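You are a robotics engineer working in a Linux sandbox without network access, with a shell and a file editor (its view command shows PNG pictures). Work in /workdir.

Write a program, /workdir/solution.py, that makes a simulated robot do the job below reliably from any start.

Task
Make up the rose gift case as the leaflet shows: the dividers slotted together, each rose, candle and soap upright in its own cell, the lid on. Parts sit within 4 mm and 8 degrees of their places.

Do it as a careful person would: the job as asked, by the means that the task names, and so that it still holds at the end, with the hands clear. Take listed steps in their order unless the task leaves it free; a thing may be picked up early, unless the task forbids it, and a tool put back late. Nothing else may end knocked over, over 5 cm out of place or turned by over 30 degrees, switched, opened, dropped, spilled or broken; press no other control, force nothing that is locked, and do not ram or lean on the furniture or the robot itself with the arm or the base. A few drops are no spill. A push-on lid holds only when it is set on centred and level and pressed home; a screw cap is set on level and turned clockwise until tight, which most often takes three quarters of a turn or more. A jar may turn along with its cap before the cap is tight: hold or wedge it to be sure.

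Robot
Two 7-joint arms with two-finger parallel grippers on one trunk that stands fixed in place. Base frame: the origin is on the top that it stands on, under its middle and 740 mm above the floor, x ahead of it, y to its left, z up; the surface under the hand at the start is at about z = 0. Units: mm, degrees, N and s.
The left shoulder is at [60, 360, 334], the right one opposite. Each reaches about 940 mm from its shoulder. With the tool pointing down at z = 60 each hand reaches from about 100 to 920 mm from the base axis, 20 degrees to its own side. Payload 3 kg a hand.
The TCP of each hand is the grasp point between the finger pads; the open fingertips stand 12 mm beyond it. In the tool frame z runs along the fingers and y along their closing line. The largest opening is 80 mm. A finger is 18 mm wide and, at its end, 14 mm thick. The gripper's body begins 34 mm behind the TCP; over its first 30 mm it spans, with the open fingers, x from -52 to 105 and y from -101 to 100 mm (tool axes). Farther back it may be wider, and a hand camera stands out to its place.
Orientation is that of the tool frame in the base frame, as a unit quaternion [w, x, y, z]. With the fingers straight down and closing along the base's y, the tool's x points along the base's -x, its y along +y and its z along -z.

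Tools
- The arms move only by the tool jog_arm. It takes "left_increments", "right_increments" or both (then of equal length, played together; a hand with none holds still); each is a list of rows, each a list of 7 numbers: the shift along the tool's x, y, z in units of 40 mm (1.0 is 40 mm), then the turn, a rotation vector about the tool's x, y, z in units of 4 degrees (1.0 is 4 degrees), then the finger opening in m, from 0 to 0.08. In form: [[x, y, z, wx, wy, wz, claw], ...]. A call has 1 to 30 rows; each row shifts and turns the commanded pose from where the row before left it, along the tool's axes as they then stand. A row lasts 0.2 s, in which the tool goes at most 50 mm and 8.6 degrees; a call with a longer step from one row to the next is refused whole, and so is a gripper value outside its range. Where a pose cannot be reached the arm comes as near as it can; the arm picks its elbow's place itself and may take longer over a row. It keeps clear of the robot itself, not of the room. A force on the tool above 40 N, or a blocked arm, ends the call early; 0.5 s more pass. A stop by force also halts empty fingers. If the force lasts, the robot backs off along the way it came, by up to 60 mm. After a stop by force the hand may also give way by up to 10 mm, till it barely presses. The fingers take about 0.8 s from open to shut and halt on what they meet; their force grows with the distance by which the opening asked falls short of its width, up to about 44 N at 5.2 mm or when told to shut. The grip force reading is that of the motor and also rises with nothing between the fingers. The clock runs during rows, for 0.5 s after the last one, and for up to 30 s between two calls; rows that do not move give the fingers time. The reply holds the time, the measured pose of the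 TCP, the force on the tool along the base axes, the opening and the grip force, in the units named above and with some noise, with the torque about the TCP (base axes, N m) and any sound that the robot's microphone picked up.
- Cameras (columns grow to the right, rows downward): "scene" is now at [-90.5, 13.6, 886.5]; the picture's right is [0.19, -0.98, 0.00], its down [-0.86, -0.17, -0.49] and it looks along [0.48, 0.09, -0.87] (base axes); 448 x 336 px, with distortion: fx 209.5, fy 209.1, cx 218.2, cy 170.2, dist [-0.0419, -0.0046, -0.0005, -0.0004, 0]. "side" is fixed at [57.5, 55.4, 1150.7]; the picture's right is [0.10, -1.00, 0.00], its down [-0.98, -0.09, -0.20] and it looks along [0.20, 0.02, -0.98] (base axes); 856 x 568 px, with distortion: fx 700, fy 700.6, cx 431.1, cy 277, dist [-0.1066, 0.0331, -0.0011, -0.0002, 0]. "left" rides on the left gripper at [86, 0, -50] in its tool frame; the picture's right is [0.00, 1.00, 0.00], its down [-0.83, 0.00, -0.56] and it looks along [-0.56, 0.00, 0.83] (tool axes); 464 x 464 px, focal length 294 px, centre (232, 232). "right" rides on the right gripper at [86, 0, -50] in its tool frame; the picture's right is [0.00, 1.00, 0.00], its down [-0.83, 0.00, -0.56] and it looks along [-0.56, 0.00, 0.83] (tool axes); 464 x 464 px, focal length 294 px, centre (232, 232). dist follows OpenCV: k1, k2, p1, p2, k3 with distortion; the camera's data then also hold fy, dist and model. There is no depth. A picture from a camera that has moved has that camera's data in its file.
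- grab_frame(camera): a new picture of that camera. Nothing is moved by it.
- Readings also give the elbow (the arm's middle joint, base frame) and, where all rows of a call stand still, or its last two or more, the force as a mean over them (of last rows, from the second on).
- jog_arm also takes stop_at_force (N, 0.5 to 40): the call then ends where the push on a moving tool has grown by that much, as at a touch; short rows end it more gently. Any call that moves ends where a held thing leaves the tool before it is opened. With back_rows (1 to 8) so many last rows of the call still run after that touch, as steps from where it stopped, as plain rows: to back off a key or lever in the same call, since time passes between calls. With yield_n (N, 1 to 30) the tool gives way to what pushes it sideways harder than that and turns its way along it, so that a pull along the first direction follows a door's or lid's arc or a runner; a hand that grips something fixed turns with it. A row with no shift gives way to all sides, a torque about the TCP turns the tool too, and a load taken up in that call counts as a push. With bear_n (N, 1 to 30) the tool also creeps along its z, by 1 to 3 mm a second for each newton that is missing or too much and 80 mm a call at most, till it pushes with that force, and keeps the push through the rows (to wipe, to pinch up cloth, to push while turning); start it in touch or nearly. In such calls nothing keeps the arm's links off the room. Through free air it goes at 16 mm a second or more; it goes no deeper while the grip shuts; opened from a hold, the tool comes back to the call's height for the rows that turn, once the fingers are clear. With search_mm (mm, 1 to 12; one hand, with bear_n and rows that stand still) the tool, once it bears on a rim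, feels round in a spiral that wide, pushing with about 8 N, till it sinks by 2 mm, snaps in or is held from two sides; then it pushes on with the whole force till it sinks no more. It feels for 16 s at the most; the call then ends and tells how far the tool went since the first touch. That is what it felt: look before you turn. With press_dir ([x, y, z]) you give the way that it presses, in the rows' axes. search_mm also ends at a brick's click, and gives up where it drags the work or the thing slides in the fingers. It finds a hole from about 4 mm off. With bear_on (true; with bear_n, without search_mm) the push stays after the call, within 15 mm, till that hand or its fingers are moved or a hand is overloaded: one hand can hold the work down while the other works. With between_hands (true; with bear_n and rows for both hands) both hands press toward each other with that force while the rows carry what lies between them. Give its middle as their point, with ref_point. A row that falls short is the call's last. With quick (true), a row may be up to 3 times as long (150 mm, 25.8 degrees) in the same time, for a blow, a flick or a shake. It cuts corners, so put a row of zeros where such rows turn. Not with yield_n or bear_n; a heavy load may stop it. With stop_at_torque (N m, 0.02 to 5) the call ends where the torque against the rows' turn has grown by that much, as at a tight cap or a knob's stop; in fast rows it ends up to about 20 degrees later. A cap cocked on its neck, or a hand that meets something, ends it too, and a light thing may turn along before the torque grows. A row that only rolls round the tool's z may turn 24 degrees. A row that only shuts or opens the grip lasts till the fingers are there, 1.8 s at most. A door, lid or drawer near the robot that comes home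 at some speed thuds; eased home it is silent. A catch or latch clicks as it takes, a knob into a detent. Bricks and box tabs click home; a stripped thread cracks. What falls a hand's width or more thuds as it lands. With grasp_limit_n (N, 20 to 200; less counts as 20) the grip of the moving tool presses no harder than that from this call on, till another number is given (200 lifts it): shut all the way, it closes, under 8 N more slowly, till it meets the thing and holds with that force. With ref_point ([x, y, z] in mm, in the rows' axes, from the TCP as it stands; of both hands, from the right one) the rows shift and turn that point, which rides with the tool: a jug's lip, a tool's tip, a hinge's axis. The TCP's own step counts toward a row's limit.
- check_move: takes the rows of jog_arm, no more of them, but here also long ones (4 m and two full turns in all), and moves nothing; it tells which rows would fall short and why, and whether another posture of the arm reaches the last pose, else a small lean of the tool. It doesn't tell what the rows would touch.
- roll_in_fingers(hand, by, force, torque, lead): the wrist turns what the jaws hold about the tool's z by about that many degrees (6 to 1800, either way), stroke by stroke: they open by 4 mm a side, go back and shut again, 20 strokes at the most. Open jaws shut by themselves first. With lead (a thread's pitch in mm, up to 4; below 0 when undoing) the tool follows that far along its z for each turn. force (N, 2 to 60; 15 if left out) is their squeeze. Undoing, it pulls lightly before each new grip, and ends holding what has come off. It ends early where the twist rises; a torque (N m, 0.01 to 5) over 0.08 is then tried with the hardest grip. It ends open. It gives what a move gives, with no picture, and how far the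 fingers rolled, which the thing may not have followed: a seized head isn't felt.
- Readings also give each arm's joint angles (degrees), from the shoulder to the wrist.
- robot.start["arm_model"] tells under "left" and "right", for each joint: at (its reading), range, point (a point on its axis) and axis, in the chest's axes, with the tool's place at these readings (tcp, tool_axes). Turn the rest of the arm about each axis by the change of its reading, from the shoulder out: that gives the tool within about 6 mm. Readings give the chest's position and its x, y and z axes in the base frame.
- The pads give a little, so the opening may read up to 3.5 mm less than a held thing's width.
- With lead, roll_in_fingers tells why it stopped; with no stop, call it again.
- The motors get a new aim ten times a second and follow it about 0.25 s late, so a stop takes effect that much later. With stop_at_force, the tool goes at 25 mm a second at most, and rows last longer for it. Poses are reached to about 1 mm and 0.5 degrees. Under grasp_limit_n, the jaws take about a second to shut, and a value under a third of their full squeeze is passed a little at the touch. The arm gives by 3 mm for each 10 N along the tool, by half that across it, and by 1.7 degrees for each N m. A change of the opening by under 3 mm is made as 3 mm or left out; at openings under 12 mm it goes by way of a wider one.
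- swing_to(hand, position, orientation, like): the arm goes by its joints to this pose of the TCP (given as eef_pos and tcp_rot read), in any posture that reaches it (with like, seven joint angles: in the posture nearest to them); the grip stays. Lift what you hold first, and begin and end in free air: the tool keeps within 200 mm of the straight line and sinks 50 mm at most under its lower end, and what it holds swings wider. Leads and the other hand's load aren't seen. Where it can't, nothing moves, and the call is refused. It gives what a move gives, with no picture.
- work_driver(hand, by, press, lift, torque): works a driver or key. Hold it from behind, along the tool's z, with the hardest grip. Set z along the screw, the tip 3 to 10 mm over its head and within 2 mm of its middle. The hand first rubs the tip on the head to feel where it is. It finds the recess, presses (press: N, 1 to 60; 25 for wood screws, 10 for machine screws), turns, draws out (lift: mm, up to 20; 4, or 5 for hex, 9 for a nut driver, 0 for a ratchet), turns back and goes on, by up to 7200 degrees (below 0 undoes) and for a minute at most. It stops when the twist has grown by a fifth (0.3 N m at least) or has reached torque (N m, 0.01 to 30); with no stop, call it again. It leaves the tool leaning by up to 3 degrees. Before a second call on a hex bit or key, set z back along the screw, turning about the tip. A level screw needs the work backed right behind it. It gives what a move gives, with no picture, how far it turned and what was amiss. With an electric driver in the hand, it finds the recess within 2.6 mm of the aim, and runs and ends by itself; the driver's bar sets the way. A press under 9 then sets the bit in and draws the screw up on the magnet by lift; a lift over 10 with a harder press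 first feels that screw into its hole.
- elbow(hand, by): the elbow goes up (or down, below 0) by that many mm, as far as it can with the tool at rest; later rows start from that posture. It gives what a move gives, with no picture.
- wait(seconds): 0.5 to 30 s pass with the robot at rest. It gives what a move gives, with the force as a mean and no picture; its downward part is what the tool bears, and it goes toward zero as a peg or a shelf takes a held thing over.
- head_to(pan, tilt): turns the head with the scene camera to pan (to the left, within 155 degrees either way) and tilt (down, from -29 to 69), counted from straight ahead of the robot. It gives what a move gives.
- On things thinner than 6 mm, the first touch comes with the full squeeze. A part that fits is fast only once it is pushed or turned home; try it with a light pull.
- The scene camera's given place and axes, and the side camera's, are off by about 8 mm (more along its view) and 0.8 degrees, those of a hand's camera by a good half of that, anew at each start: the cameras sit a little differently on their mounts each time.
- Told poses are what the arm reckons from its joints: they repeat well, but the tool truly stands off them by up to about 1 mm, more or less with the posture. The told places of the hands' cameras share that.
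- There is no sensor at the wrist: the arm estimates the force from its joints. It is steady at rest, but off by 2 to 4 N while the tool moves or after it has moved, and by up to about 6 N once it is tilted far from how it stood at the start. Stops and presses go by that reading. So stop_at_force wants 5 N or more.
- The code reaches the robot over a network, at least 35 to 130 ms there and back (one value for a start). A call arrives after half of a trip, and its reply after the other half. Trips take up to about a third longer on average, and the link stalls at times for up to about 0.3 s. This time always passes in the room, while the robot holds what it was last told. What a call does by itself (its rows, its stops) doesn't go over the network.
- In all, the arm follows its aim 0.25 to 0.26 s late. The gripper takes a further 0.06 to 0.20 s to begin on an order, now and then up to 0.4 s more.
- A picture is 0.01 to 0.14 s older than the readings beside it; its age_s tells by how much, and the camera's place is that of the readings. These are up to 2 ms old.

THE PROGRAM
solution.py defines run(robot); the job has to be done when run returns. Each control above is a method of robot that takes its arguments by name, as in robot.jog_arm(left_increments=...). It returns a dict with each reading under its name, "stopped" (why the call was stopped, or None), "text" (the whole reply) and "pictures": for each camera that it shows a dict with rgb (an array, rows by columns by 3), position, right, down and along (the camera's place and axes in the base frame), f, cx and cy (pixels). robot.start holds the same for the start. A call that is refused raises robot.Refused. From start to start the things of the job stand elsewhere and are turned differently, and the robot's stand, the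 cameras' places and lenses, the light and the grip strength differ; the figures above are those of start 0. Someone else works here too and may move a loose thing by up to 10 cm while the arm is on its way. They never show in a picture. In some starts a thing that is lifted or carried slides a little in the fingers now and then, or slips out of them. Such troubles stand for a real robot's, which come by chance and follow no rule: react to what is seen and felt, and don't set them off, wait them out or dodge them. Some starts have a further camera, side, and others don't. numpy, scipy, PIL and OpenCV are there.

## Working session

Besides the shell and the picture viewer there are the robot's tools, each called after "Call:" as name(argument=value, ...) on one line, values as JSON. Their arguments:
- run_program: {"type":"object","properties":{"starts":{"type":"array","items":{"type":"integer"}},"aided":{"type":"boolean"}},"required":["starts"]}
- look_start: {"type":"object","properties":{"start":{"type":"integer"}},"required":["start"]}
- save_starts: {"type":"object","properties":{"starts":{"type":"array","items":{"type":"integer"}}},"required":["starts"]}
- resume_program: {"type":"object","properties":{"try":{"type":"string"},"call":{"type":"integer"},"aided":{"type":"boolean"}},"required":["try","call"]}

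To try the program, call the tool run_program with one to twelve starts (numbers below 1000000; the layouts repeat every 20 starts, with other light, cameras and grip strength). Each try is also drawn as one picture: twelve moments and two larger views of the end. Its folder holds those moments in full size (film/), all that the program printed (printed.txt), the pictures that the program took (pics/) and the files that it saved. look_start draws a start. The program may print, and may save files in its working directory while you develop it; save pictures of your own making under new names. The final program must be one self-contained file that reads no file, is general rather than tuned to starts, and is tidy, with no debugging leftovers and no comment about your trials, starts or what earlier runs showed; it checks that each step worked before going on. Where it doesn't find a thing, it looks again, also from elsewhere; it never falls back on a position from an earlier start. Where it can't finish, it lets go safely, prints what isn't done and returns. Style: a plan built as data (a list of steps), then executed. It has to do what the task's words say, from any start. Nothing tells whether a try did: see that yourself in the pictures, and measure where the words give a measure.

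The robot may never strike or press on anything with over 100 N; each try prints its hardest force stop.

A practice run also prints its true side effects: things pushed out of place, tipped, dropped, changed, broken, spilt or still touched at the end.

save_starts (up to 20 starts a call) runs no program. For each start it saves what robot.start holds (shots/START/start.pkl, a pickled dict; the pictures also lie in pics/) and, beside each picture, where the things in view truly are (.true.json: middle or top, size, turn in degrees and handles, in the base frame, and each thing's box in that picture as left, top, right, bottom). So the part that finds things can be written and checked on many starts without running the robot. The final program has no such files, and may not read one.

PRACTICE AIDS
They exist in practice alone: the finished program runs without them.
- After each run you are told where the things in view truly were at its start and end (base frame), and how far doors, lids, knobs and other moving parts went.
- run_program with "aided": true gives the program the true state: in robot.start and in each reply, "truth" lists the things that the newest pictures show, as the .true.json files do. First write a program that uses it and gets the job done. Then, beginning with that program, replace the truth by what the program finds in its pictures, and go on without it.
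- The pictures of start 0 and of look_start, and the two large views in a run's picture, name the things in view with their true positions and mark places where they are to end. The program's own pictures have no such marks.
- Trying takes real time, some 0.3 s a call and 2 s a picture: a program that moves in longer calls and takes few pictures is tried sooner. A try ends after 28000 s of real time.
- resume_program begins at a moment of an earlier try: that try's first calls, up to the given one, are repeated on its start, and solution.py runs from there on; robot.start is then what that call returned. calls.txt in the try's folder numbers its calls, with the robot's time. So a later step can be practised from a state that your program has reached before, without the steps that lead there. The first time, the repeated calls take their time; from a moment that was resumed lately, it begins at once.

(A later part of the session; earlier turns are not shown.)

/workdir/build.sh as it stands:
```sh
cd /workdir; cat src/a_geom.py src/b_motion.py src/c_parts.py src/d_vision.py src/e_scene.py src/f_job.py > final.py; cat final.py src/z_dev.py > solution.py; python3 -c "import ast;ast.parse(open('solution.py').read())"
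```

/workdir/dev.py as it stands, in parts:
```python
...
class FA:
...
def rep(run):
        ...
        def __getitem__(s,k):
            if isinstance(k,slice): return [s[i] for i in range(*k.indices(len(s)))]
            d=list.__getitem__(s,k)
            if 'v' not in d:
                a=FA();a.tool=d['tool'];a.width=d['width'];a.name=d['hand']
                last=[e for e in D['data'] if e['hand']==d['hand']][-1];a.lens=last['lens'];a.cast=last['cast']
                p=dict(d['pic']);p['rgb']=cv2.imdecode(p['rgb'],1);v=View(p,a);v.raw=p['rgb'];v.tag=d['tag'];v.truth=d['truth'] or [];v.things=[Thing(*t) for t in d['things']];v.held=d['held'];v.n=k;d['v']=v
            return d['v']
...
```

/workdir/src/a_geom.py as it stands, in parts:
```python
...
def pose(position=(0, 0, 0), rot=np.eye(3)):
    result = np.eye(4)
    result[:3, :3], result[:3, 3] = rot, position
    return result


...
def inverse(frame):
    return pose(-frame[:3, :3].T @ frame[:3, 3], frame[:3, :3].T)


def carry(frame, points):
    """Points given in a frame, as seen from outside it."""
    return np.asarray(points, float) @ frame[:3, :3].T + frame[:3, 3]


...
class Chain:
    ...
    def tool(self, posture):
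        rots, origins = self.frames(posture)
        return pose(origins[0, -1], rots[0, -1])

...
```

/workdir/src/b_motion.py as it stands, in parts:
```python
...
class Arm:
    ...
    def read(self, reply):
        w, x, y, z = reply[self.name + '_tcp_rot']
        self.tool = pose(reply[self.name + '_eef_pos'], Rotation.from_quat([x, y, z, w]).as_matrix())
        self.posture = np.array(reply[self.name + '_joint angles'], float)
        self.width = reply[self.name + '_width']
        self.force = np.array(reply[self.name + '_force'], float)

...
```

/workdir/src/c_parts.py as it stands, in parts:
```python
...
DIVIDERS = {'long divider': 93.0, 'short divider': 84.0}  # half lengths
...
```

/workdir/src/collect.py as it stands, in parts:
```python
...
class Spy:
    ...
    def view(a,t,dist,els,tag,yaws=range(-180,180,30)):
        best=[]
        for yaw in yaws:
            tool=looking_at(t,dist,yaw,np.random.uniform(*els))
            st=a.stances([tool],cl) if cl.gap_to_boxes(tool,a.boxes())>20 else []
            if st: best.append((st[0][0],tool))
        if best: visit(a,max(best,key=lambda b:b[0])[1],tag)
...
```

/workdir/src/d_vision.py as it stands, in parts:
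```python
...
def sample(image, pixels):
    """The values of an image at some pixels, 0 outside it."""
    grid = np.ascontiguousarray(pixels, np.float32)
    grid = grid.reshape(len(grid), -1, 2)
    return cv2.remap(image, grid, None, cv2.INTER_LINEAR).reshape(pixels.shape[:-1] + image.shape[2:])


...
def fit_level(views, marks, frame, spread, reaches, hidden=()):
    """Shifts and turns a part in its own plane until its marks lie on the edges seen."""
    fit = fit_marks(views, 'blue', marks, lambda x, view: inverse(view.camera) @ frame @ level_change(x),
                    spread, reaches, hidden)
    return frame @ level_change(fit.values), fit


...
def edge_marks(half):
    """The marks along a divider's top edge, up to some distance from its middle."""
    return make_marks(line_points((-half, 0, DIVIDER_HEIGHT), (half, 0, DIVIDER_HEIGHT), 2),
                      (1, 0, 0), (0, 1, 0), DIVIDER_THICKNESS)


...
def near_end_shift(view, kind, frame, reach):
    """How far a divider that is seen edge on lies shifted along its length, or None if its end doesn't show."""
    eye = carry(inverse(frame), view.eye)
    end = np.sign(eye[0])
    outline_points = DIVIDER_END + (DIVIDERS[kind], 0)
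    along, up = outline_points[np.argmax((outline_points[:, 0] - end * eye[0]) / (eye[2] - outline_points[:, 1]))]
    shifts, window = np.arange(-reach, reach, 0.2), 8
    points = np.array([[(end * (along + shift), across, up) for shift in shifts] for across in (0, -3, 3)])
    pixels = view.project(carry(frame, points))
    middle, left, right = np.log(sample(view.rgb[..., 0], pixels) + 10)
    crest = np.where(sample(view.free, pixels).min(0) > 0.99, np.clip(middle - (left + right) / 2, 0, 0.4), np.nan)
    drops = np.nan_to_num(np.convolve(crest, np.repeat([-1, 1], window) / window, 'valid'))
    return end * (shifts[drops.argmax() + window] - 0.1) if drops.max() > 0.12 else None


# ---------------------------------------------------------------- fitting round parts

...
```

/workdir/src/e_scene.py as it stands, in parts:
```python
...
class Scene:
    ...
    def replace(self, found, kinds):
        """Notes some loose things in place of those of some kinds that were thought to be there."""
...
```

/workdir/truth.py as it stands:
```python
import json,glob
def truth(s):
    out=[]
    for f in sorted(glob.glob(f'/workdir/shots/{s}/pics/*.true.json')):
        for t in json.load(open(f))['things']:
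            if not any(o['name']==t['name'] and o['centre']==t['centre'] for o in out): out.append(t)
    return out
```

```bash
cd /workdir && cat src/f_job.py; cat t_plan.py
```

```text
# ---------------------------------------------------------------- the plan

@dataclass(frozen=True)
class Step:
    """One part and its place in the case, in cells from the middle."""
    kind: str
    cell: tuple = (0, 0)

    def __str__(self):
        return self.kind if self.kind == 'lid' else f'{self.kind} at {self.cell}'

    def frame(self, case):
        z = LID_SEAT if self.kind == 'lid' else CASE_FLOOR
        return case.frame @ pose([*CELL * self.cell, z], turn(2, 90 * (self.kind == 'short divider')))


LID_SEAT = 12.0
PLAN = [
    Step('long divider', (0, 0.5)), Step('long divider', (0, -0.5)),
    Step('short divider', (0.5, 0)), Step('short divider', (-0.5, 0)),
    Step('candle', (1, 0)), Step('candle', (-1, 0)),
    Step('soap', (0, 1)), Step('soap', (0, -1)),
    Step('white rose', (0, 0)),
    Step('red rose', (1, 1)), Step('red rose', (1, -1)), Step('red rose', (-1, 1)), Step('red rose', (-1, -1)),
    Step('lid'),
]


# ---------------------------------------------------------------- ways to hold the parts

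ROUND_GRIP = CASE_TOP + 1.5 + FINGERTIP - CASE_FLOOR  # the height of the grip at which the fingers clear the dividers
HOVER = 58.0
OPENINGS = {'long divider': 12, 'short divider': 12, 'red rose': 53, 'white rose': 53, 'candle': 52, 'soap': 56,
            'lid': 44}


def over(tool, height=HOVER):
    """The way straight down to a pose."""
    return [shifted(tool, height * UP), tool]


def toward(tool, distance=HOVER):
    """The way along the fingers to a pose."""
    return [shifted(tool, -distance * unit(tool[:3, 2] - 0.5 * UP)), tool]


def divider_picks(thing):
    """Holds between a divider's slots, above its holders, and if possible with one of its ends in sight."""
    half, picks = DIVIDERS[thing.kind], []
    offsets = (18, 45, 60, 72, 0, -45) if thing.kind == 'long divider' else (12, 45, 55, 66, -12, -50)
    for (rank, offset), depth, flip, pitch in product(enumerate(offsets), (19, 14, 10, 7), (0, 180), (0, 12, -12, 24)):
        lowest = depth + 9 * abs(np.sin(np.radians(pitch)))
        if lowest < (14.5 if abs(abs(offset) - HOLDER_PLACE) < 24 else 21):
            height = DIVIDER_HEIGHT - depth + FINGERTIP * np.cos(np.radians(pitch))
            hold = pose(rot=turn(2, flip)) @ pose((-offset, 0, height), pointing_down(0, pitch))
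            score = 1.5 * depth - 4 * rank - 0.4 * abs(pitch) - 30 * (half - offset > 85)
            picks.append(Option(score, over(thing.frame @ hold), thing, hold))
    return picks


def upright_picks(thing):
    """Holds on a round part from its top."""
    holds = [(pitch, pose((ROUND_GRIP + 0.15 * abs(pitch)) * UP, pointing_down(roll, pitch)))
             for roll, pitch in product(range(0, 360, 15), (0, 10, -10))]
    return [Option(-abs(pitch), toward(thing.frame @ hold), thing, hold) for pitch, hold in holds]


def lying_picks(thing):
    """Holds on a lying round part with the fingers level, leaning toward its top."""
    level = bearing(-thing.frame[2, :3])
    holds = [(pitch, pose(30 * UP, pointing_down(level + flip, pitch)))
             for pitch, flip in product(range(-70, 75, 5), (0, 180))]
    return [Option(-0.5 * abs(pitch - 45), toward(thing.frame @ hold), thing, hold)
            for pitch, hold in holds if (thing.frame @ hold)[2, 2] < -0.5]


def lid_picks(thing):
    holds = [pose((LID_TOP + 2.5 + FINGERTIP) * UP, pointing_down(roll)) for roll in range(0, 360, 45)]
    return [Option(0, over(thing.frame @ hold), thing, hold) for hold in holds]


def squared(hold, kind):
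    """A hold as it is once the fingers have shut and drawn the part to their middle."""
    if kind in DIVIDERS:
        square = Rotation.align_vectors([(0, np.sign(hold[1, 1]), 0)], [hold[:3, 1]])[0].as_matrix()
        return pose(hold[:3, 3] * (1, 0, 1), square @ hold[:3, :3])
    return hold @ pose((0, -(hold[:3, 3] * (1, 1, 0)) @ hold[:3, 1], 0))


# ---------------------------------------------------------------- doing it

class Job:
    def __init__(self, robot):
        self.arms = [Arm(robot, name) for name in ('right', 'left')]
        self.scene = Scene()
        self.arm = None  # the one that works; the other one rests
        self.held = None  # the thing in its hand, and the tool's pose in that thing's frame

    def other(self, arm):
        return self.arms[arm is self.arms[0]]

    def use(self, arm):
        """Makes one arm the working one, with the other out of its way."""
        if arm is not self.arm:
            self.rest(self.other(arm))
            self.arm = arm
        return arm

    def rest(self, arm):
        arm.reach_any([Option(0, [pose((x, arm.side * 470, 560), pointing_down(arm.side * 20))]) for x in (400, 440)],
                      self.scene.clutter())
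        self.other(arm).neighbour = arm.body()

    def looker(self, point):
        """The arm that is best placed to look at a point."""
        return self.use(min(self.arms, key=lambda arm: abs(norm((point - arm.chain.shoulder)[:2]) - 470)
                            - 130 * (arm is self.arm)))

    def prepare(self):
        scene, surveys = self.scene, []
        for arm in self.arms:
            arm.move(shifted(arm.aim, [min(0, 520 - arm.aim[0, 3]), 0, max(0, 330 - arm.aim[2, 3])]), speed=200)
            self.other(arm).neighbour = arm.body()
        for arm in self.arms[::-1]:
            surveys.append(scene.survey(self.use(arm)))
            scene.calibrate(arm, surveys[-1])
            scene.note_ground(surveys[-1])
        left, right = surveys
        scene.note_room()
        scene.note_leaflet(left + right)
        scene.note_lid(left[:2])
        scene.note_dividers(left[:2], 'long divider')
        scene.note_dividers(right[:2], 'short divider')
        scene.note_rounds(right[:2])

    # ---- what all parts share

    def loose(self, *kinds):
        return [thing for thing in self.scene.all(*kinds) if not self.scene.in_case(thing)]

    def places(self, step, hold):
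        """The ways to set a part that is held so."""
        spins = (0, 180)
        if step.kind in PROFILES:
            spins = [side * bearing(CELL) + flip - bearing(-hold[:3, 0]) for side in (1, -1) for flip in spins]
        place, height = step.frame(self.scene.one('case')), 45 if step.kind in DIVIDERS else 62
        options = [Option(0, over(place @ pose(rot=turn(2, spin)) @ hold, height), spin=spin) for spin in spins]
        clutter = self.scene.clutter(*self.scene.all(*DIVIDERS) * (step.kind in PROFILES))
        return clutter.let_through(options, 50 if step.kind in PROFILES else OPENINGS[step.kind], 0.5)

    def choose(self, picks, places):
        """Pairs of an arm and a pick from which one of `places(hold)` can be reached, the best first."""
        fitting, ranked, clutter = [], [], self.scene.clutter()
        for thing in {pick.thing for pick in picks}:
            own = [pick for pick in picks if pick.thing is thing]
            fitting += self.scene.clutter(thing).let_through(own, OPENINGS[thing.kind], 2.0)
        for arm in self.arms:
            fitting.sort(key=lambda pick: 0.06 * abs(arm.swerve(pick.way[1])) - pick.score)
            enough = len(ranked) + 3
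            for pick in arm.rank(fitting, clutter, count=20):
                onward = arm.rank_onward(pick.posture, places(pick.hold), clutter)
                if onward:
                    ranked.append((pick.score + 0.5 * onward[0].score + 6 * (arm is self.arm), arm, pick))
                if len(ranked) == enough:
                    break
        LOG('choose', [(a.name[0], round(s)) for s, a, _ in ranked])
        return [(arm, pick) for _, arm, pick in sorted(ranked, key=lambda entry: -entry[0])]

    def come_over(self, choices):
        """Goes to the start of the first pick that its arm gets to; returns it, and a picture from there."""
        for arm, pick in choices:
            LOG('hold', arm.name, pick.hold[:3, 3], tilt_of(pick.hold), yaw_of(pick.hold), pick.posture)
            self.use(arm).grip(OPENINGS[pick.thing.kind])
            if arm.reach(pick.way, self.scene.clutter()):
                return pick, arm.look()
        raise Trouble('neither hand can get at it')

    def grasp(self, thing, way, force, widths):
        """Goes in along a way, shuts the fingers, and lifts the thing if they read a width between `widths`."""
        arm, opening = self.arm, self.arm.opening
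        arm.move(between(*way, 0.35))
        if arm.feel(way[1][:3, 3] - arm.aim[:3, 3], 10, speed=25) > 2:
            arm.move(way[0])
            raise Trouble(f'the fingers met something on their way to the {thing.kind}')
        arm.settle(way[1], 0.8)
        SNAP(arm, 'at grasp')
        arm.grip(0, grasp_limit_n=force)
        if not widths[0] < arm.width < widths[1]:
            arm.grip(opening)
            arm.move(way[0])
            raise Trouble(f'the fingers did not shut on the {thing.kind}')
        self.scene.things.remove(thing)
        self.note_hold(thing, squared(inverse(thing.frame) @ arm.tool, thing.kind))
        SNAP(arm, 'gripped')
        arm.move(shifted(arm.aim, 15 * UP), speed=40)
        arm.move(shifted(arm.aim, 45 * UP))
        SNAP(arm, 'lifted')

    def note_hold(self, thing, hold):
        self.held = thing, hold
        self.arm.load = boxes_around(carry(inverse(hold), surface_points(thing.kind)))

    def release(self, opening, way_out):
        arm, (thing, hold) = self.arm, self.held
        thing.frame = arm.tool @ inverse(hold)
        self.scene.things.append(thing)
        self.held, arm.load = None, NO_BOXES
        arm.grip(opening)
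        arm.move(shifted(arm.aim, way_out), speed=80)

    def hover_over(self, step):
        """Brings the held thing over its place, checking that the case is still there; returns its spin."""
        scene, arm, (_, hold) = self.scene, self.arm, self.held
        for _ in range(3):
            options = arm.rank_onward(arm.posture, self.places(step, hold), scene.clutter())
            option = arm.reach_any(options, scene.clutter())
            view = arm.look()
            load = carry(arm.tool @ inverse(hold), surface_points(step.kind))
            if scene.track_case([view], [] if step.kind == 'lid' else [load]):
                return option.spin, view
            arm.move(shifted(arm.aim, 60 * UP))
            scene.find_case(arm)
        raise Trouble('the case does not stay in sight')

    def lower(self, step, spin, height, beyond):
        """Lowers the held thing onto its place from a height; returns how far above it that ended."""
        arm = self.arm
        tool = step.frame(self.scene.one('case')) @ pose(rot=turn(2, spin)) @ self.held[1]
        arm.move(shifted(tool, height * UP), speed=60)
        arm.settle(shifted(tool, height * UP))
        SNAP(arm, 'low')
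        arm.feel(-(height + beyond) * UP, 8, speed=14)
        LOG('lowered', arm.force, arm.tool[:3, 3] - tool[:3, 3])
        SNAP(arm, 'in')
        return arm.tool[2, 3] - tool[2, 3]

    # ---- dividers

    def set_divider(self, step):
        scene = self.scene
        middle = np.mean([thing.middle() for thing in self.loose(step.kind)], 0) + (50, 0, 0)
        views = scene.pair_over(self.looker(middle), middle, 290, 90)
        scene.note_dividers(views, step.kind)
        if step.kind == 'long divider':
            scene.note_lid(views)
        else:
            scene.note_rounds(views)
        picks = [pick for thing in self.loose(step.kind) for pick in divider_picks(thing)]
        pick, view = self.come_over(self.choose(picks, lambda hold: self.places(step, hold)))
        thing = pick.thing
        frame = fit_divider([view], step.kind, thing.frame)
        if frame is None:
            raise Trouble(f'the {step.kind} is not where it was')
        LOG('refit', (inverse(thing.frame) @ frame)[:3, 3], yaw_of(inverse(thing.frame) @ frame))
        thing.frame = frame
        self.grasp(thing, over(frame @ pick.hold), 200, (0.8, 4.5))
        scene.things.append(Thing('holder', frame))
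        spin, view = self.hover_over(step)
        self.lower(step, spin, 30, 0)
        self.release(12, 50 * UP)
        scene.track_case(scene.pair_over(self.arm, scene.one('case').frame[:3, 3] + 30 * UP, 190, 130))

    # ---- round parts

    def set_round(self, step):
        scene = self.scene
        for _ in range(3):
            thing = min(self.loose(step.kind), key=lambda thing: tilt_of(thing.frame))
            views = scene.pair_over(self.looker(thing.middle()), thing.middle(), 270, 170)
            scene.note_rounds(views)
            scene.note_ground(views)
            thing = min(self.loose(step.kind), key=lambda other: norm(other.middle() - thing.middle()))
            if tilt_of(thing.frame) > 0:
                views = views[-1:] + scene.pair_over(self.arm, thing.middle(), 150, 170)
                frame, misfit = fit_round(views, thing.kind, thing.middle(), hidden=scene.solids('case', 'leaflet'))
                thing.frame = scene.at_rest(frame)
            LOG('round', thing.kind, thing.middle(), tilt_of(thing.frame), thing.frame[:3, 2])
            if tilt_of(thing.frame) < 35:
                break
            self.stand_up(thing, views)
        self.take_round(self.choose(upright_picks(thing), lambda hold: self.places(step, hold)), views)
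        spin, view = self.hover_over(step)
        self.lower(step, spin, 36, -0.5)
        self.release(50, 45 * UP)
        scene.track_case(scene.pair_over(self.arm, step.frame(scene.one('case'))[:3, 3] + 30 * UP, 170, 110))

    def take_round(self, choices, views):
        pick, view = self.come_over(choices)
        thing = pick.thing
        frame, misfit = fit_round(views[-2:] + [view], thing.kind, thing.middle(), thing.frame[None, :3, 2], 0,
                                  self.scene.solids('case', 'leaflet'))
        if misfit > 2.5:
            raise Trouble(f'the {thing.kind} is not where it was')
        shift = (carry(frame, WAIST * UP) - thing.middle()) * (1, 1, 0)
        LOG('refit', shift, misfit)
        thing.frame = shifted(thing.frame, shift)
        self.grasp(thing, toward(thing.frame @ pick.hold), 20, (28, 46))

    def free_spots(self, near):
        """Level places with nothing on or near them, the nearest first."""
        scene, disc = self.scene, sheet_points((24, 24), 0, 4)
        flat = np.maximum(scene.chart.mean_over(scene.mat, disc),
                          scene.chart.mean_over(np.float32(scene.wood > 0.5) * (1 - scene.mat), disc)) > 0.97
        spots = np.array([(*place, scene.ground_at(place)) for place in scene.chart.places[::4, ::4][flat[::4, ::4]]])
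        gaps = cKDTree(np.vstack([thing.points() for thing in scene.things])[:, :2]).query(spots[:, :2])[0]
        spots = spots[(gaps > 45) & (norm(spots - near) < 330) & (spots[:, 0] < 520)]
        return spots[np.argsort(norm(spots - near))]

    def stand_up(self, thing, views):
        """Picks a lying part up and sets it on its foot at a free spot."""
        spots = self.free_spots(thing.middle())[::2][:30]

        def places(hold):
            options = [Option(-0.03 * norm(spot - thing.middle()), over(pose(spot, turn(2, yaw)) @ hold))
                       for spot in spots for yaw in range(0, 360, 45)]
            return self.scene.clutter(thing).let_through(options, 62, 4)

        self.take_round(self.choose(lying_picks(thing), places), views)
        arm, clutter = self.arm, self.scene.clutter()
        way = arm.reach_any(arm.rank_onward(arm.posture, places(self.held[1]), clutter, count=8), clutter).way
        LOG('stand up at', way[1][:3, 3], tilt_of(way[1]))
        SNAP(arm, 'upright')
        arm.move(shifted(way[1], 12 * UP), speed=70)
        left = arm.feel(-13 * UP, 7, speed=12)
        LOG('left', left)
        self.release(62, -HOVER * unit(arm.tool[:3, 2] - 0.5 * UP))

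    # ---- the lid

    def set_lid(self, step):
        scene = self.scene
        thing = scene.one('lid')
        views = scene.pair_over(self.looker(thing.middle()), thing.middle() + LID_TOP * UP, 260, 120)
        scene.note_lid(views)
        pick, view = self.come_over(self.choose(lid_picks(thing), lambda hold: self.places(step, hold)))
        thing.frame, fit = fit_lid(views + [view], thing.frame, [3, 3, 3, 2, 2, 3])
        LOG('lid', thing.frame[:3, 3], tilt_of(thing.frame), fit.shares())
        self.grasp(thing, over(thing.frame @ pick.hold), 200, (15, 25))
        spin, view = self.hover_over(step)
        frame, fit = fit_lid([view], view.tool @ inverse(self.held[1]), [2, 2, 2, 2, 2, 2])
        LOG('in hand', fit.values, fit.shares(), fit.met.sum())
        self.note_hold(thing, inverse(frame) @ view.tool)
        self.lower(step, spin, 26, 10)
        self.release(45, 50 * UP)
        scene.pair_over(self.arm, thing.middle() + LID_TOP * UP, 260, 150)


def run(robot):
    job = Job(robot)
    job.prepare()
    LOG(job.scene.room[:, 1], [(thing.kind, *thing.middle().round().tolist(), round(tilt_of(thing.frame))) for thing in job.scene.things])
    for step in PLAN:
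        LOG('=====', step)
        try:
            (job.set_divider if step.kind in DIVIDERS else job.set_round if step.kind in PROFILES else job.set_lid)(step)
        except Trouble as trouble:
            LOG('TROUBLE', trouble)
            print(step, trouble)
            if job.held:
                return
    job.rest(job.arm)
# offline planner test on true layouts
import pickle,sys,time
from truth import truth
def LOG(*a): print('    ',*a) if VERB else None
def SNAP(*a): pass
VERB=len(sys.argv)>2
for f in("a_geom","b_motion","c_parts","d_vision","e_scene","f_job"): exec(open(f'src/{f}.py').read())
np.set_printoptions(linewidth=200,suppress=True,precision=0)
class R: pass
def world(s):
    r=R();r.start=pickle.load(open(f'shots/{s}/start.pkl','rb'));j=Job(r)
    for a in j.arms:
        T=pose((400,a.side*470,560),pointing_down(a.side*20));P=a.chain.postures(T);a.posture=P[np.abs(P[:,[2,4]]).sum(1).argmin()];a.tool=a.aim=T
        j.other(a).neighbour=a.body()
    j.use=lambda arm: setattr(j,'arm',arm) or arm
    j.scene.room[:,1]=-700,700
    for t in truth(s):
        n=t['name'];c=np.array(t['centre']);y=t.get('yaw',0)
        if n=='gift case': j.scene.things.append(Thing('case',pose([*c[:2],0],turn(2,y))))
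        elif n=='clear case lid': j.scene.things.append(Thing('lid',pose([*c[:2],8],turn(2,y))))
        elif 'leaflet' in n: j.scene.things.append(Thing('leaflet',pose([c[0]-75,c[1],0])))
        elif 'divider' in n: j.scene.things.append(Thing(n,pose([*c[:2],8],turn(2,y))))
        elif n in('rose bloom','round soap','votive candle'):
            k={'rose bloom':'red rose','round soap':'soap','votive candle':'candle'}[n]
            j.scene.things.append(Thing(k,pose([*c[:2],8 if c[2]>24 else 0])))
    j.scene.all('red rose')[0].kind='white rose'
    return j
if __name__=='__main__':
  for s in eval(sys.argv[1]):
    j=world(s);out=[];t0=time.time()
    for step in PLAN[:8]:
        L=j.loose(step.kind) if step.kind!='lid' else j.scene.all('lid')
        picks=[p for t in L for p in divider_picks(t)] if step.kind in DIVIDERS else [p for t in L for p in upright_picks(t)] if step.kind in PROFILES else lid_picks(L[0])
        ch=j.choose(picks,lambda h:j.places(step,h))
        if not ch: out.append('FAIL '+str(step));continue
        j.arm,p=ch[0]
        e=j.arm.ease(j.arm.trace(p.posture,p.way),j.scene.clutter()).min()
        out.append(f"{j.arm.name[0]}{e:.0f}"+('F' if abs(p.posture[4])>80 else '')+(f"[{-(pose(rot=turn(2,-yaw_of(p.hold)+180))@p.hold)[0,3]:.0f},{p.hold[2,3]:.0f},{180-tilt_of(p.hold):.0f}]" if step.kind in DIVIDERS else ''))
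        p.thing.frame=step.frame(j.scene.one('case'))
    print(s,*out,f'{time.time()-t0:.0f}s',flush=True)
```

View /workdir/start0/pics/000_side.png

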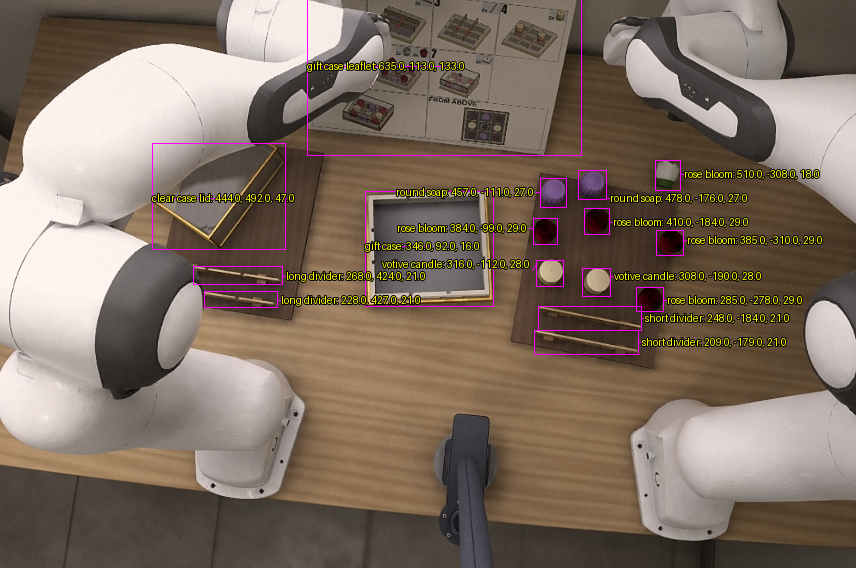

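```bash
cd /workdir && ls runs runs/009_start7 && grep -v '##' runs/009_start7/log.txt | head -90; cat sh.py mont.py
```

```text
runs:
002_start8
003_start1
004_start1
005_start13
005_start8
006_start0
006_start1
006_start10
006_start11
006_start14
006_start15
006_start17
006_start18
006_start2
006_start4
006_start5
006_start9
007_start2
007_start7
008_start2
008_start7
009_start13
009_start2
009_start4
009_start7

runs/009_start7:
calls.txt
data.pkl
film
film.png
log.txt
pics
printed.txt
solution.py
  pic 0 prepare/survey
  pic 1 prepare/survey
  pic 2 prepare/survey
  pic 3 prepare/calibrate
  pic 4 prepare/calibrate
  pic 5 prepare/calibrate
  pic 6 prepare/calibrate
  pic 7 prepare/calibrate
  pic 8 prepare/survey
  pic 9 prepare/survey
  pic 10 prepare/survey
  pic 11 prepare/calibrate
  pic 12 prepare/calibrate
  pic 13 prepare/calibrate
  pic 14 prepare/calibrate
  pic 15 prepare/calibrate
[-755.  775.] [('case', 390.0, -7.0, 0.0, 0), ('leaflet', 526.0, 8.0, 0.0, 0), ('lid', 386.0, 253.0, 8.0, 1), ('long divider', 247.0, 247.0, 21.0, 0), ('long divider', 207.0, 245.0, 21.0, 0), ('short divider', 224.0, -277.0, 21.0, 0), ('short divider', 264.0, -279.0, 21.0, 0), ('red rose', 311.0, -347.0, 28.0, 0), ('red rose', 395.0, -268.0, 28.0, 0), ('red rose', 384.0, -400.0, 28.0, 0), ('red rose', 399.0, -203.0, 28.0, 0), ('soap', 471.0, -284.0, 28.0, 0), ('soap', 486.0, -176.0, 20.0, 0), ('white rose', 466.0, -345.0, 27.0, 16)]
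===== long divider at (0, 0.5)
  pic 16 set_divider/pair_over
  pic 17 set_divider/pair_over
choose [('r', 121), ('r', 119), ('r', 119), ('l', 44), ('l', 44), ('l', 41)]
hold right [-18.   0.  31.] 180.0 180.0 [ 27.9  43.8  47.4 109.5 -44.3  46.9   6.5]
  pic 18 <module>/set_divider/come_over
refit [0.6 0.4 0. ] 0.04
  pic 19 at grasp
  pic 20 gripped
  pic 21 lifted
  pic 22 <module>/set_divider/hover_over
  pic 23 low
lowered [ 1.7 -1.4 -0.6] [-0.6  0.1  0.8]
  pic 24 in
  pic 25 set_divider/pair_over
  pic 26 set_divider/pair_over
===== long divider at (0, -0.5)
  pic 27 set_divider/pair_over
  pic 28 set_divider/pair_over
choose [('r', 122), ('r', 120), ('r', 118), ('l', 42), ('l', 40), ('l', 36)]
hold right [-45.   0.  31.] 180.0 180.0 [ 64.2  26.4  10.5 121.1  -8.5  33.2 -12.4]
  pic 29 <module>/set_divider/come_over
refit [0.4 0.4 0. ] 0.03
  pic 30 at grasp
  pic 31 gripped
  pic 32 lifted
  pic 33 <module>/set_divider/hover_over
  pic 34 low
lowered [-1.5 -0.3  3.6] [-0.   0.2  5. ]
  pic 35 in
  pic 36 set_divider/pair_over
  pic 37 set_divider/pair_over
===== short divider at (0.5, 0)
  pic 38 set_divider/pair_over
  pic 39 set_divider/pair_over
choose [('r', 52), ('r', 59), ('r', 48), ('l', 78), ('l', 77), ('l', 121)]
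hold left [55. -0. 24.] 180.0 -0.0 [ 63.8  32.1   7.  111.9  -6.3  36.3 -16.7]
  pic 40 <module>/set_divider/come_over
TROUBLE the short divider is not where it was
===== short divider at (-0.5, 0)
  pic 41 set_divider/pair_over
  pic 42 set_divider/pair_over
choose [('r', 46), ('r', 51), ('r', 43), ('l', 105), ('l', 103), ('l', 129)]
hold left [45. -0. 24.] 180.0 -0.0 [ 58.5  32.6  16.3 112.8 -14.7  36.6  -7.6]
  pic 43 <module>/set_divider/come_over
refit [0.4 0.4 0. ] 0.03
  pic 44 at grasp
  pic 45 gripped
  pic 46 lifted
  pic 47 <module>/set_divider/hover_over
  pic 48 low
lowered [-1.3  2.   0.5] [-0.   1.1 10. ]
  pic 49 in
  pic 50 set_divider/pair_over
  pic 51 set_divider/pair_over
===== candle at (1, 0)
  pic 52 set_round/pair_over
  pic 53 set_round/pair_over
round candle [ 310.7 -258.7   28. ] 0.0 [0. 0. 1.]
choose [('r', 25), ('r', 20), ('r', 20), ('l', 111), ('l', 108), ('l', 107)]
hold left [ 0.  0. 39.] 180.0 45.0 [ 66.4  37.2   1.7  99.8  -1.5  43.1 -66.1]
  pic 54 set_round/take_round/come_over
refit [ 0.1 -0.1  0. ] 0.43
  pic 55 at grasp
  pic 56 gripped
  pic 57 lifted
  pic 58 <module>/set_round/hover_over
  pic 59 low
lowered [-1.4 -0.7 -0.1] [0.6 0.4 0.6]
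  pic 60 in
  pic 61 set_round/pair_over
  pic 62 set_round/pair_over
===== candle at (-1, 0)
exec(open('dev.py').read())
V=rep(sys.argv[1]);ks=eval(sys.argv[2]);sc=float(sys.argv[3]) if len(sys.argv)>3 else 1
mont([bgr(V[k]) for k in ks],cols=int(sys.argv[4]) if len(sys.argv)>4 else 4,scale=sc,lab=[f'{k} {V[k].tag[-30:]}' for k in ks])
import cv2,numpy as np,glob,sys
def mont(fs,out='v/a.png',cols=4,scale=1,rot=False,lab=None):
    ims=[cv2.imread(f) if isinstance(f,str) else f for f in fs]
    ims=[cv2.rotate(i,cv2.ROTATE_180) if rot else i for i in ims]
    H,W=ims[0].shape[:2]
    ims=[cv2.resize(i,(int(W*scale),int(H*scale)),interpolation=cv2.INTER_AREA if scale<1 else cv2.INTER_CUBIC) for i in ims]
    for k,(i,f) in enumerate(zip(ims,fs)):
        t=lab[k] if lab else (f.split('/')[-1][:-4] if isinstance(f,str) else '')
        cv2.putText(i,t,(4,14),0,0.45,(255,255,0),1)
    cols=min(cols,len(ims))
    ims+=[np.zeros_like(ims[0])]*(-len(ims)%cols)
    cv2.imwrite(out,np.vstack([np.hstack(ims[r:r+cols]) for r in range(0,len(ims),cols)]))
if __name__=='__main__':
    run=glob.glob(f'runs/{sys.argv[1]}*')[0]
    fs=[f for f in sorted(glob.glob(run+'/pics/*.png')) if '/000' not in f and 'scene' not in f and 'side' not in f]
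    if len(sys.argv)>2:
        a,b=int(sys.argv[2]),int(sys.argv[3]); fs=[f for f in fs if a<=int(f.split('/')[-1].split('_')[0])<=b]
    mont(fs,rot=True,scale=float(sys.argv[4]) if len(sys.argv)>4 else 1,cols=int(sys.argv[5]) if len(sys.argv)>5 else 4)
```

```bash
cd /workdir && python3 sh.py 009_start7 '[20,22,23,25,31,33,34,36,45,47,48,50]' 1 4
```

```text
(no output)
```

View /workdir/v/a.png

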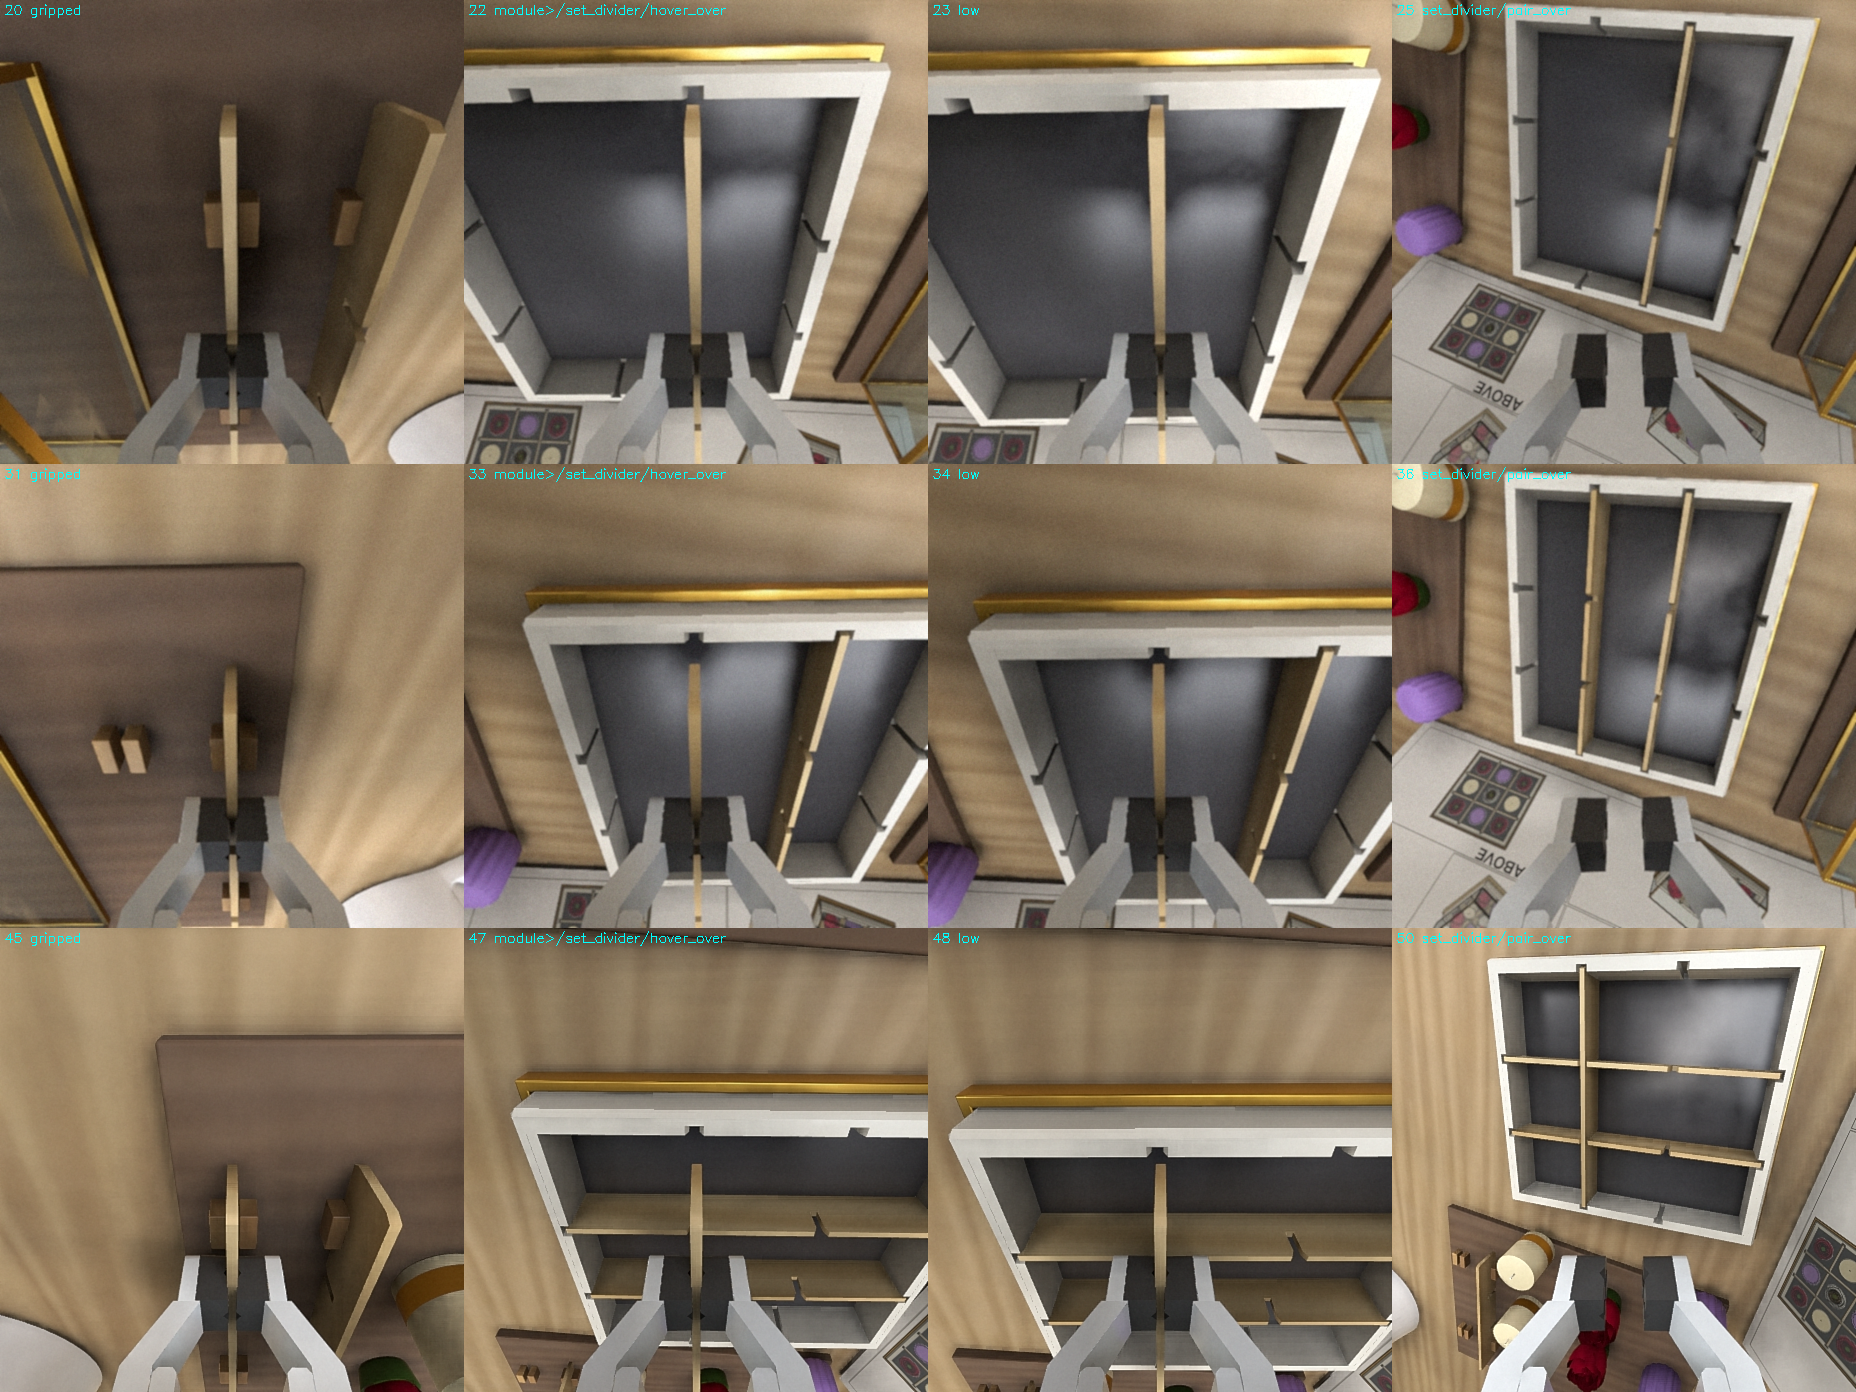

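```bash
cd /workdir && python3 - <<'E'
import re
s=open('src/d_vision.py').read()
old=s[s.index("    middle, left, right = np.log(sample(view.rgb"):s.index("# ---------------------------------------------------------------- fitting round parts")]
new='''    middle, left, right = sample(view.gold, pixels)
    crest = np.where(sample(view.free, pixels).min(0) > 0.99, np.clip(middle - np.maximum(left, right), 0, 40), np.nan)
    drops = np.nan_to_num(np.convolve(crest, np.repeat([-1, 1], window) / window, 'valid'))
    return end * (shifts[drops.argmax() + window] - 0.1) if drops.max() > 8 else None


def refit_divider(view, kind, frame):
    """The frame of a divider that is seen edge on near some frame, or None."""
    frame, fit = fit_level([view], edge_marks(DIVIDERS[kind] - 4), frame, [0.1, 4, 2], (14, 8, 4, 3))
    shift = near_end_shift(view, kind, frame, 9)
    LOG('divider', fit.values, fit.met.sum(), fit.shown.sum(), shift)
    return frame @ pose((shift or 0, 0, 0)) if fit.met.sum() > max(0.4 * fit.shown.sum(), 6) else None


'''
s=s.replace(old,new)
open('src/d_vision.py','w').write(s)
E
cat > t2.py <<'E'
exec(open('dev.py').read())
def LOG(*a): print('   ',*a,end=' ')
for run in ('009_start7','009_start2','009_start4'):
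    V=rep(run)
    for k in range(len(V)):
        d=list.__getitem__(V,k)
        if 'divider' in d['tag'] and 'come_over' in d['tag']:
            v=V[k];t=min([t for t in v.things if 'divider' in t.kind],key=lambda t:abs(carry(inverse(t.frame),v.tool[:3,3])[1]))
            print(run,k,'come',end='');r=refit_divider(v,t.kind,t.frame);print(r is not None)
        if d['held'] and 'divider' in d['held'][0] and (d['tag'] in('gripped','low') or 'hover' in d['tag']):
            v=V[k];print(run,k,d['tag'][-8:],v.held[1][:3,3],end='');r=refit_divider(v,v.held[0],v.tool@inverse(v.held[1]));print(r is not None)
E
python3 t2.py
```

```text
009_start7 18 come    divider [0.   0.36 0.04] 88 88 0.5000000000000305 True
009_start7 20 gripped [-17.99   0.    30.7 ]    divider [-0.   -0.85 -0.17] 25 25 -0.2999999999999666 True
009_start7 22 ver_over [-17.99   0.    30.7 ]    divider [-0.   -0.21 -0.44] 25 29 0.30000000000003124 True
009_start7 23 low [-17.99   0.    30.7 ]    divider [-0.   -0.2  -0.37] 25 25 0.7000000000000298 True
009_start7 29 come    divider [-0.    0.35  0.03] 88 90 -0.2999999999999666 True
009_start7 31 gripped [-45.21   0.    30.1 ]    divider [-0.   -1.24 -0.2 ] 11 11 0.5000000000000305 True
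009_start7 33 ver_over [-45.21   0.    30.1 ]    divider [-0.   -0.18 -0.13] 5 11 0.10000000000003198 False
009_start7 34 low [-45.21   0.    30.1 ]    divider [-0.   -0.79 -0.49] 9 12 0.30000000000003124 True
009_start7 40 come    divider [ 0.    2.22 -0.41] 55 55 -0.30000000000003124 True
009_start7 43 come    divider [-0.    0.37  0.03] 81 81 -1.1000000000000285 True
009_start7 45 gripped [45.17 -0.   24.4 ]    divider [ 0.    0.68 -0.39] 17 17 -1.7000000000000264 True
009_start7 47 ver_over [45.17 -0.   24.4 ]    divider [ 0.    0.47 -0.23] 16 16 -1.1000000000000285 True
009_start7 48 low [45.17 -0.   24.4 ]    divider [ 0.    0.29 -0.41] 11 11 -1.3000000000000278 True
009_start2 18 come    divider [ 0.    0.98 -0.04] 89 90 -0.8999999999999645 True
009_start2 21 come    divider [ 0.    1.04 -0.07] 90 90 -0.6999999999999652 True
009_start2 23 gripped [-44.79  -0.    27.7 ]    divider [-0.    0.69  0.21] 10 10 -0.2999999999999666 True
009_start2 25 ver_over [-44.79  -0.    27.7 ]    divider [-0.    1.1   0.34] 10 10 -0.4999999999999659 True
009_start2 26 low [-44.79  -0.    27.7 ]    divider [-0.    1.2   0.43] 10 10 -0.09999999999996731 True
009_start2 32 come    divider [ 0.    0.51 -0.17] 81 81 0.8999999999999645 True
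009_start2 34 gripped [11.79  0.   23.7 ]    divider [-0.    0.19  0.04] 31 31 0.4999999999999659 True
009_start2 36 ver_over [11.79  0.   23.7 ]    divider [ 0.   -0.25  0.27] 22 22 1.0999999999999637 True
009_start2 37 low [11.79  0.   23.7 ]    divider [ 0.   -0.08  0.1 ] 22 22 0.6999999999999652 True
009_start2 43 come    divider [ 0.    0.01 -0.04] 81 81 -0.10000000000003198 True
009_start2 45 gripped [65.55  0.   24.6 ]    divider [ 0.    0.08 -0.02] 5 5 -2.700000000000023 False
009_start2 47 ver_over [65.55  0.   24.6 ]    divider [ 0.   -0.24  0.14] 3 3 -1.9000000000000257 False
009_start2 48 low [65.55  0.   24.6 ]    divider [ 0.   -0.04  0.03] 3 3 -1.9000000000000257 False
009_start4 18 come    divider [ 0.    0.07 -1.15] 56 56 2.699999999999958 True
009_start4 21 come    divider [-0.    0.06  0.13] 56 56 -1.500000000000027 True
009_start4 23 gripped [12.21 -0.   23.4 ]    divider [ 0.    0.49 -0.72] 18 18 -2.3000000000000242 True
009_start4 25 ver_over [12.21 -0.   23.4 ]    divider [ 0.    0.7  -0.97] 18 18 -2.5000000000000235 True
009_start4 26 low [12.21 -0.   23.4 ]    divider [ 0.    0.83 -1.  ] 18 18 -2.100000000000025 True
```

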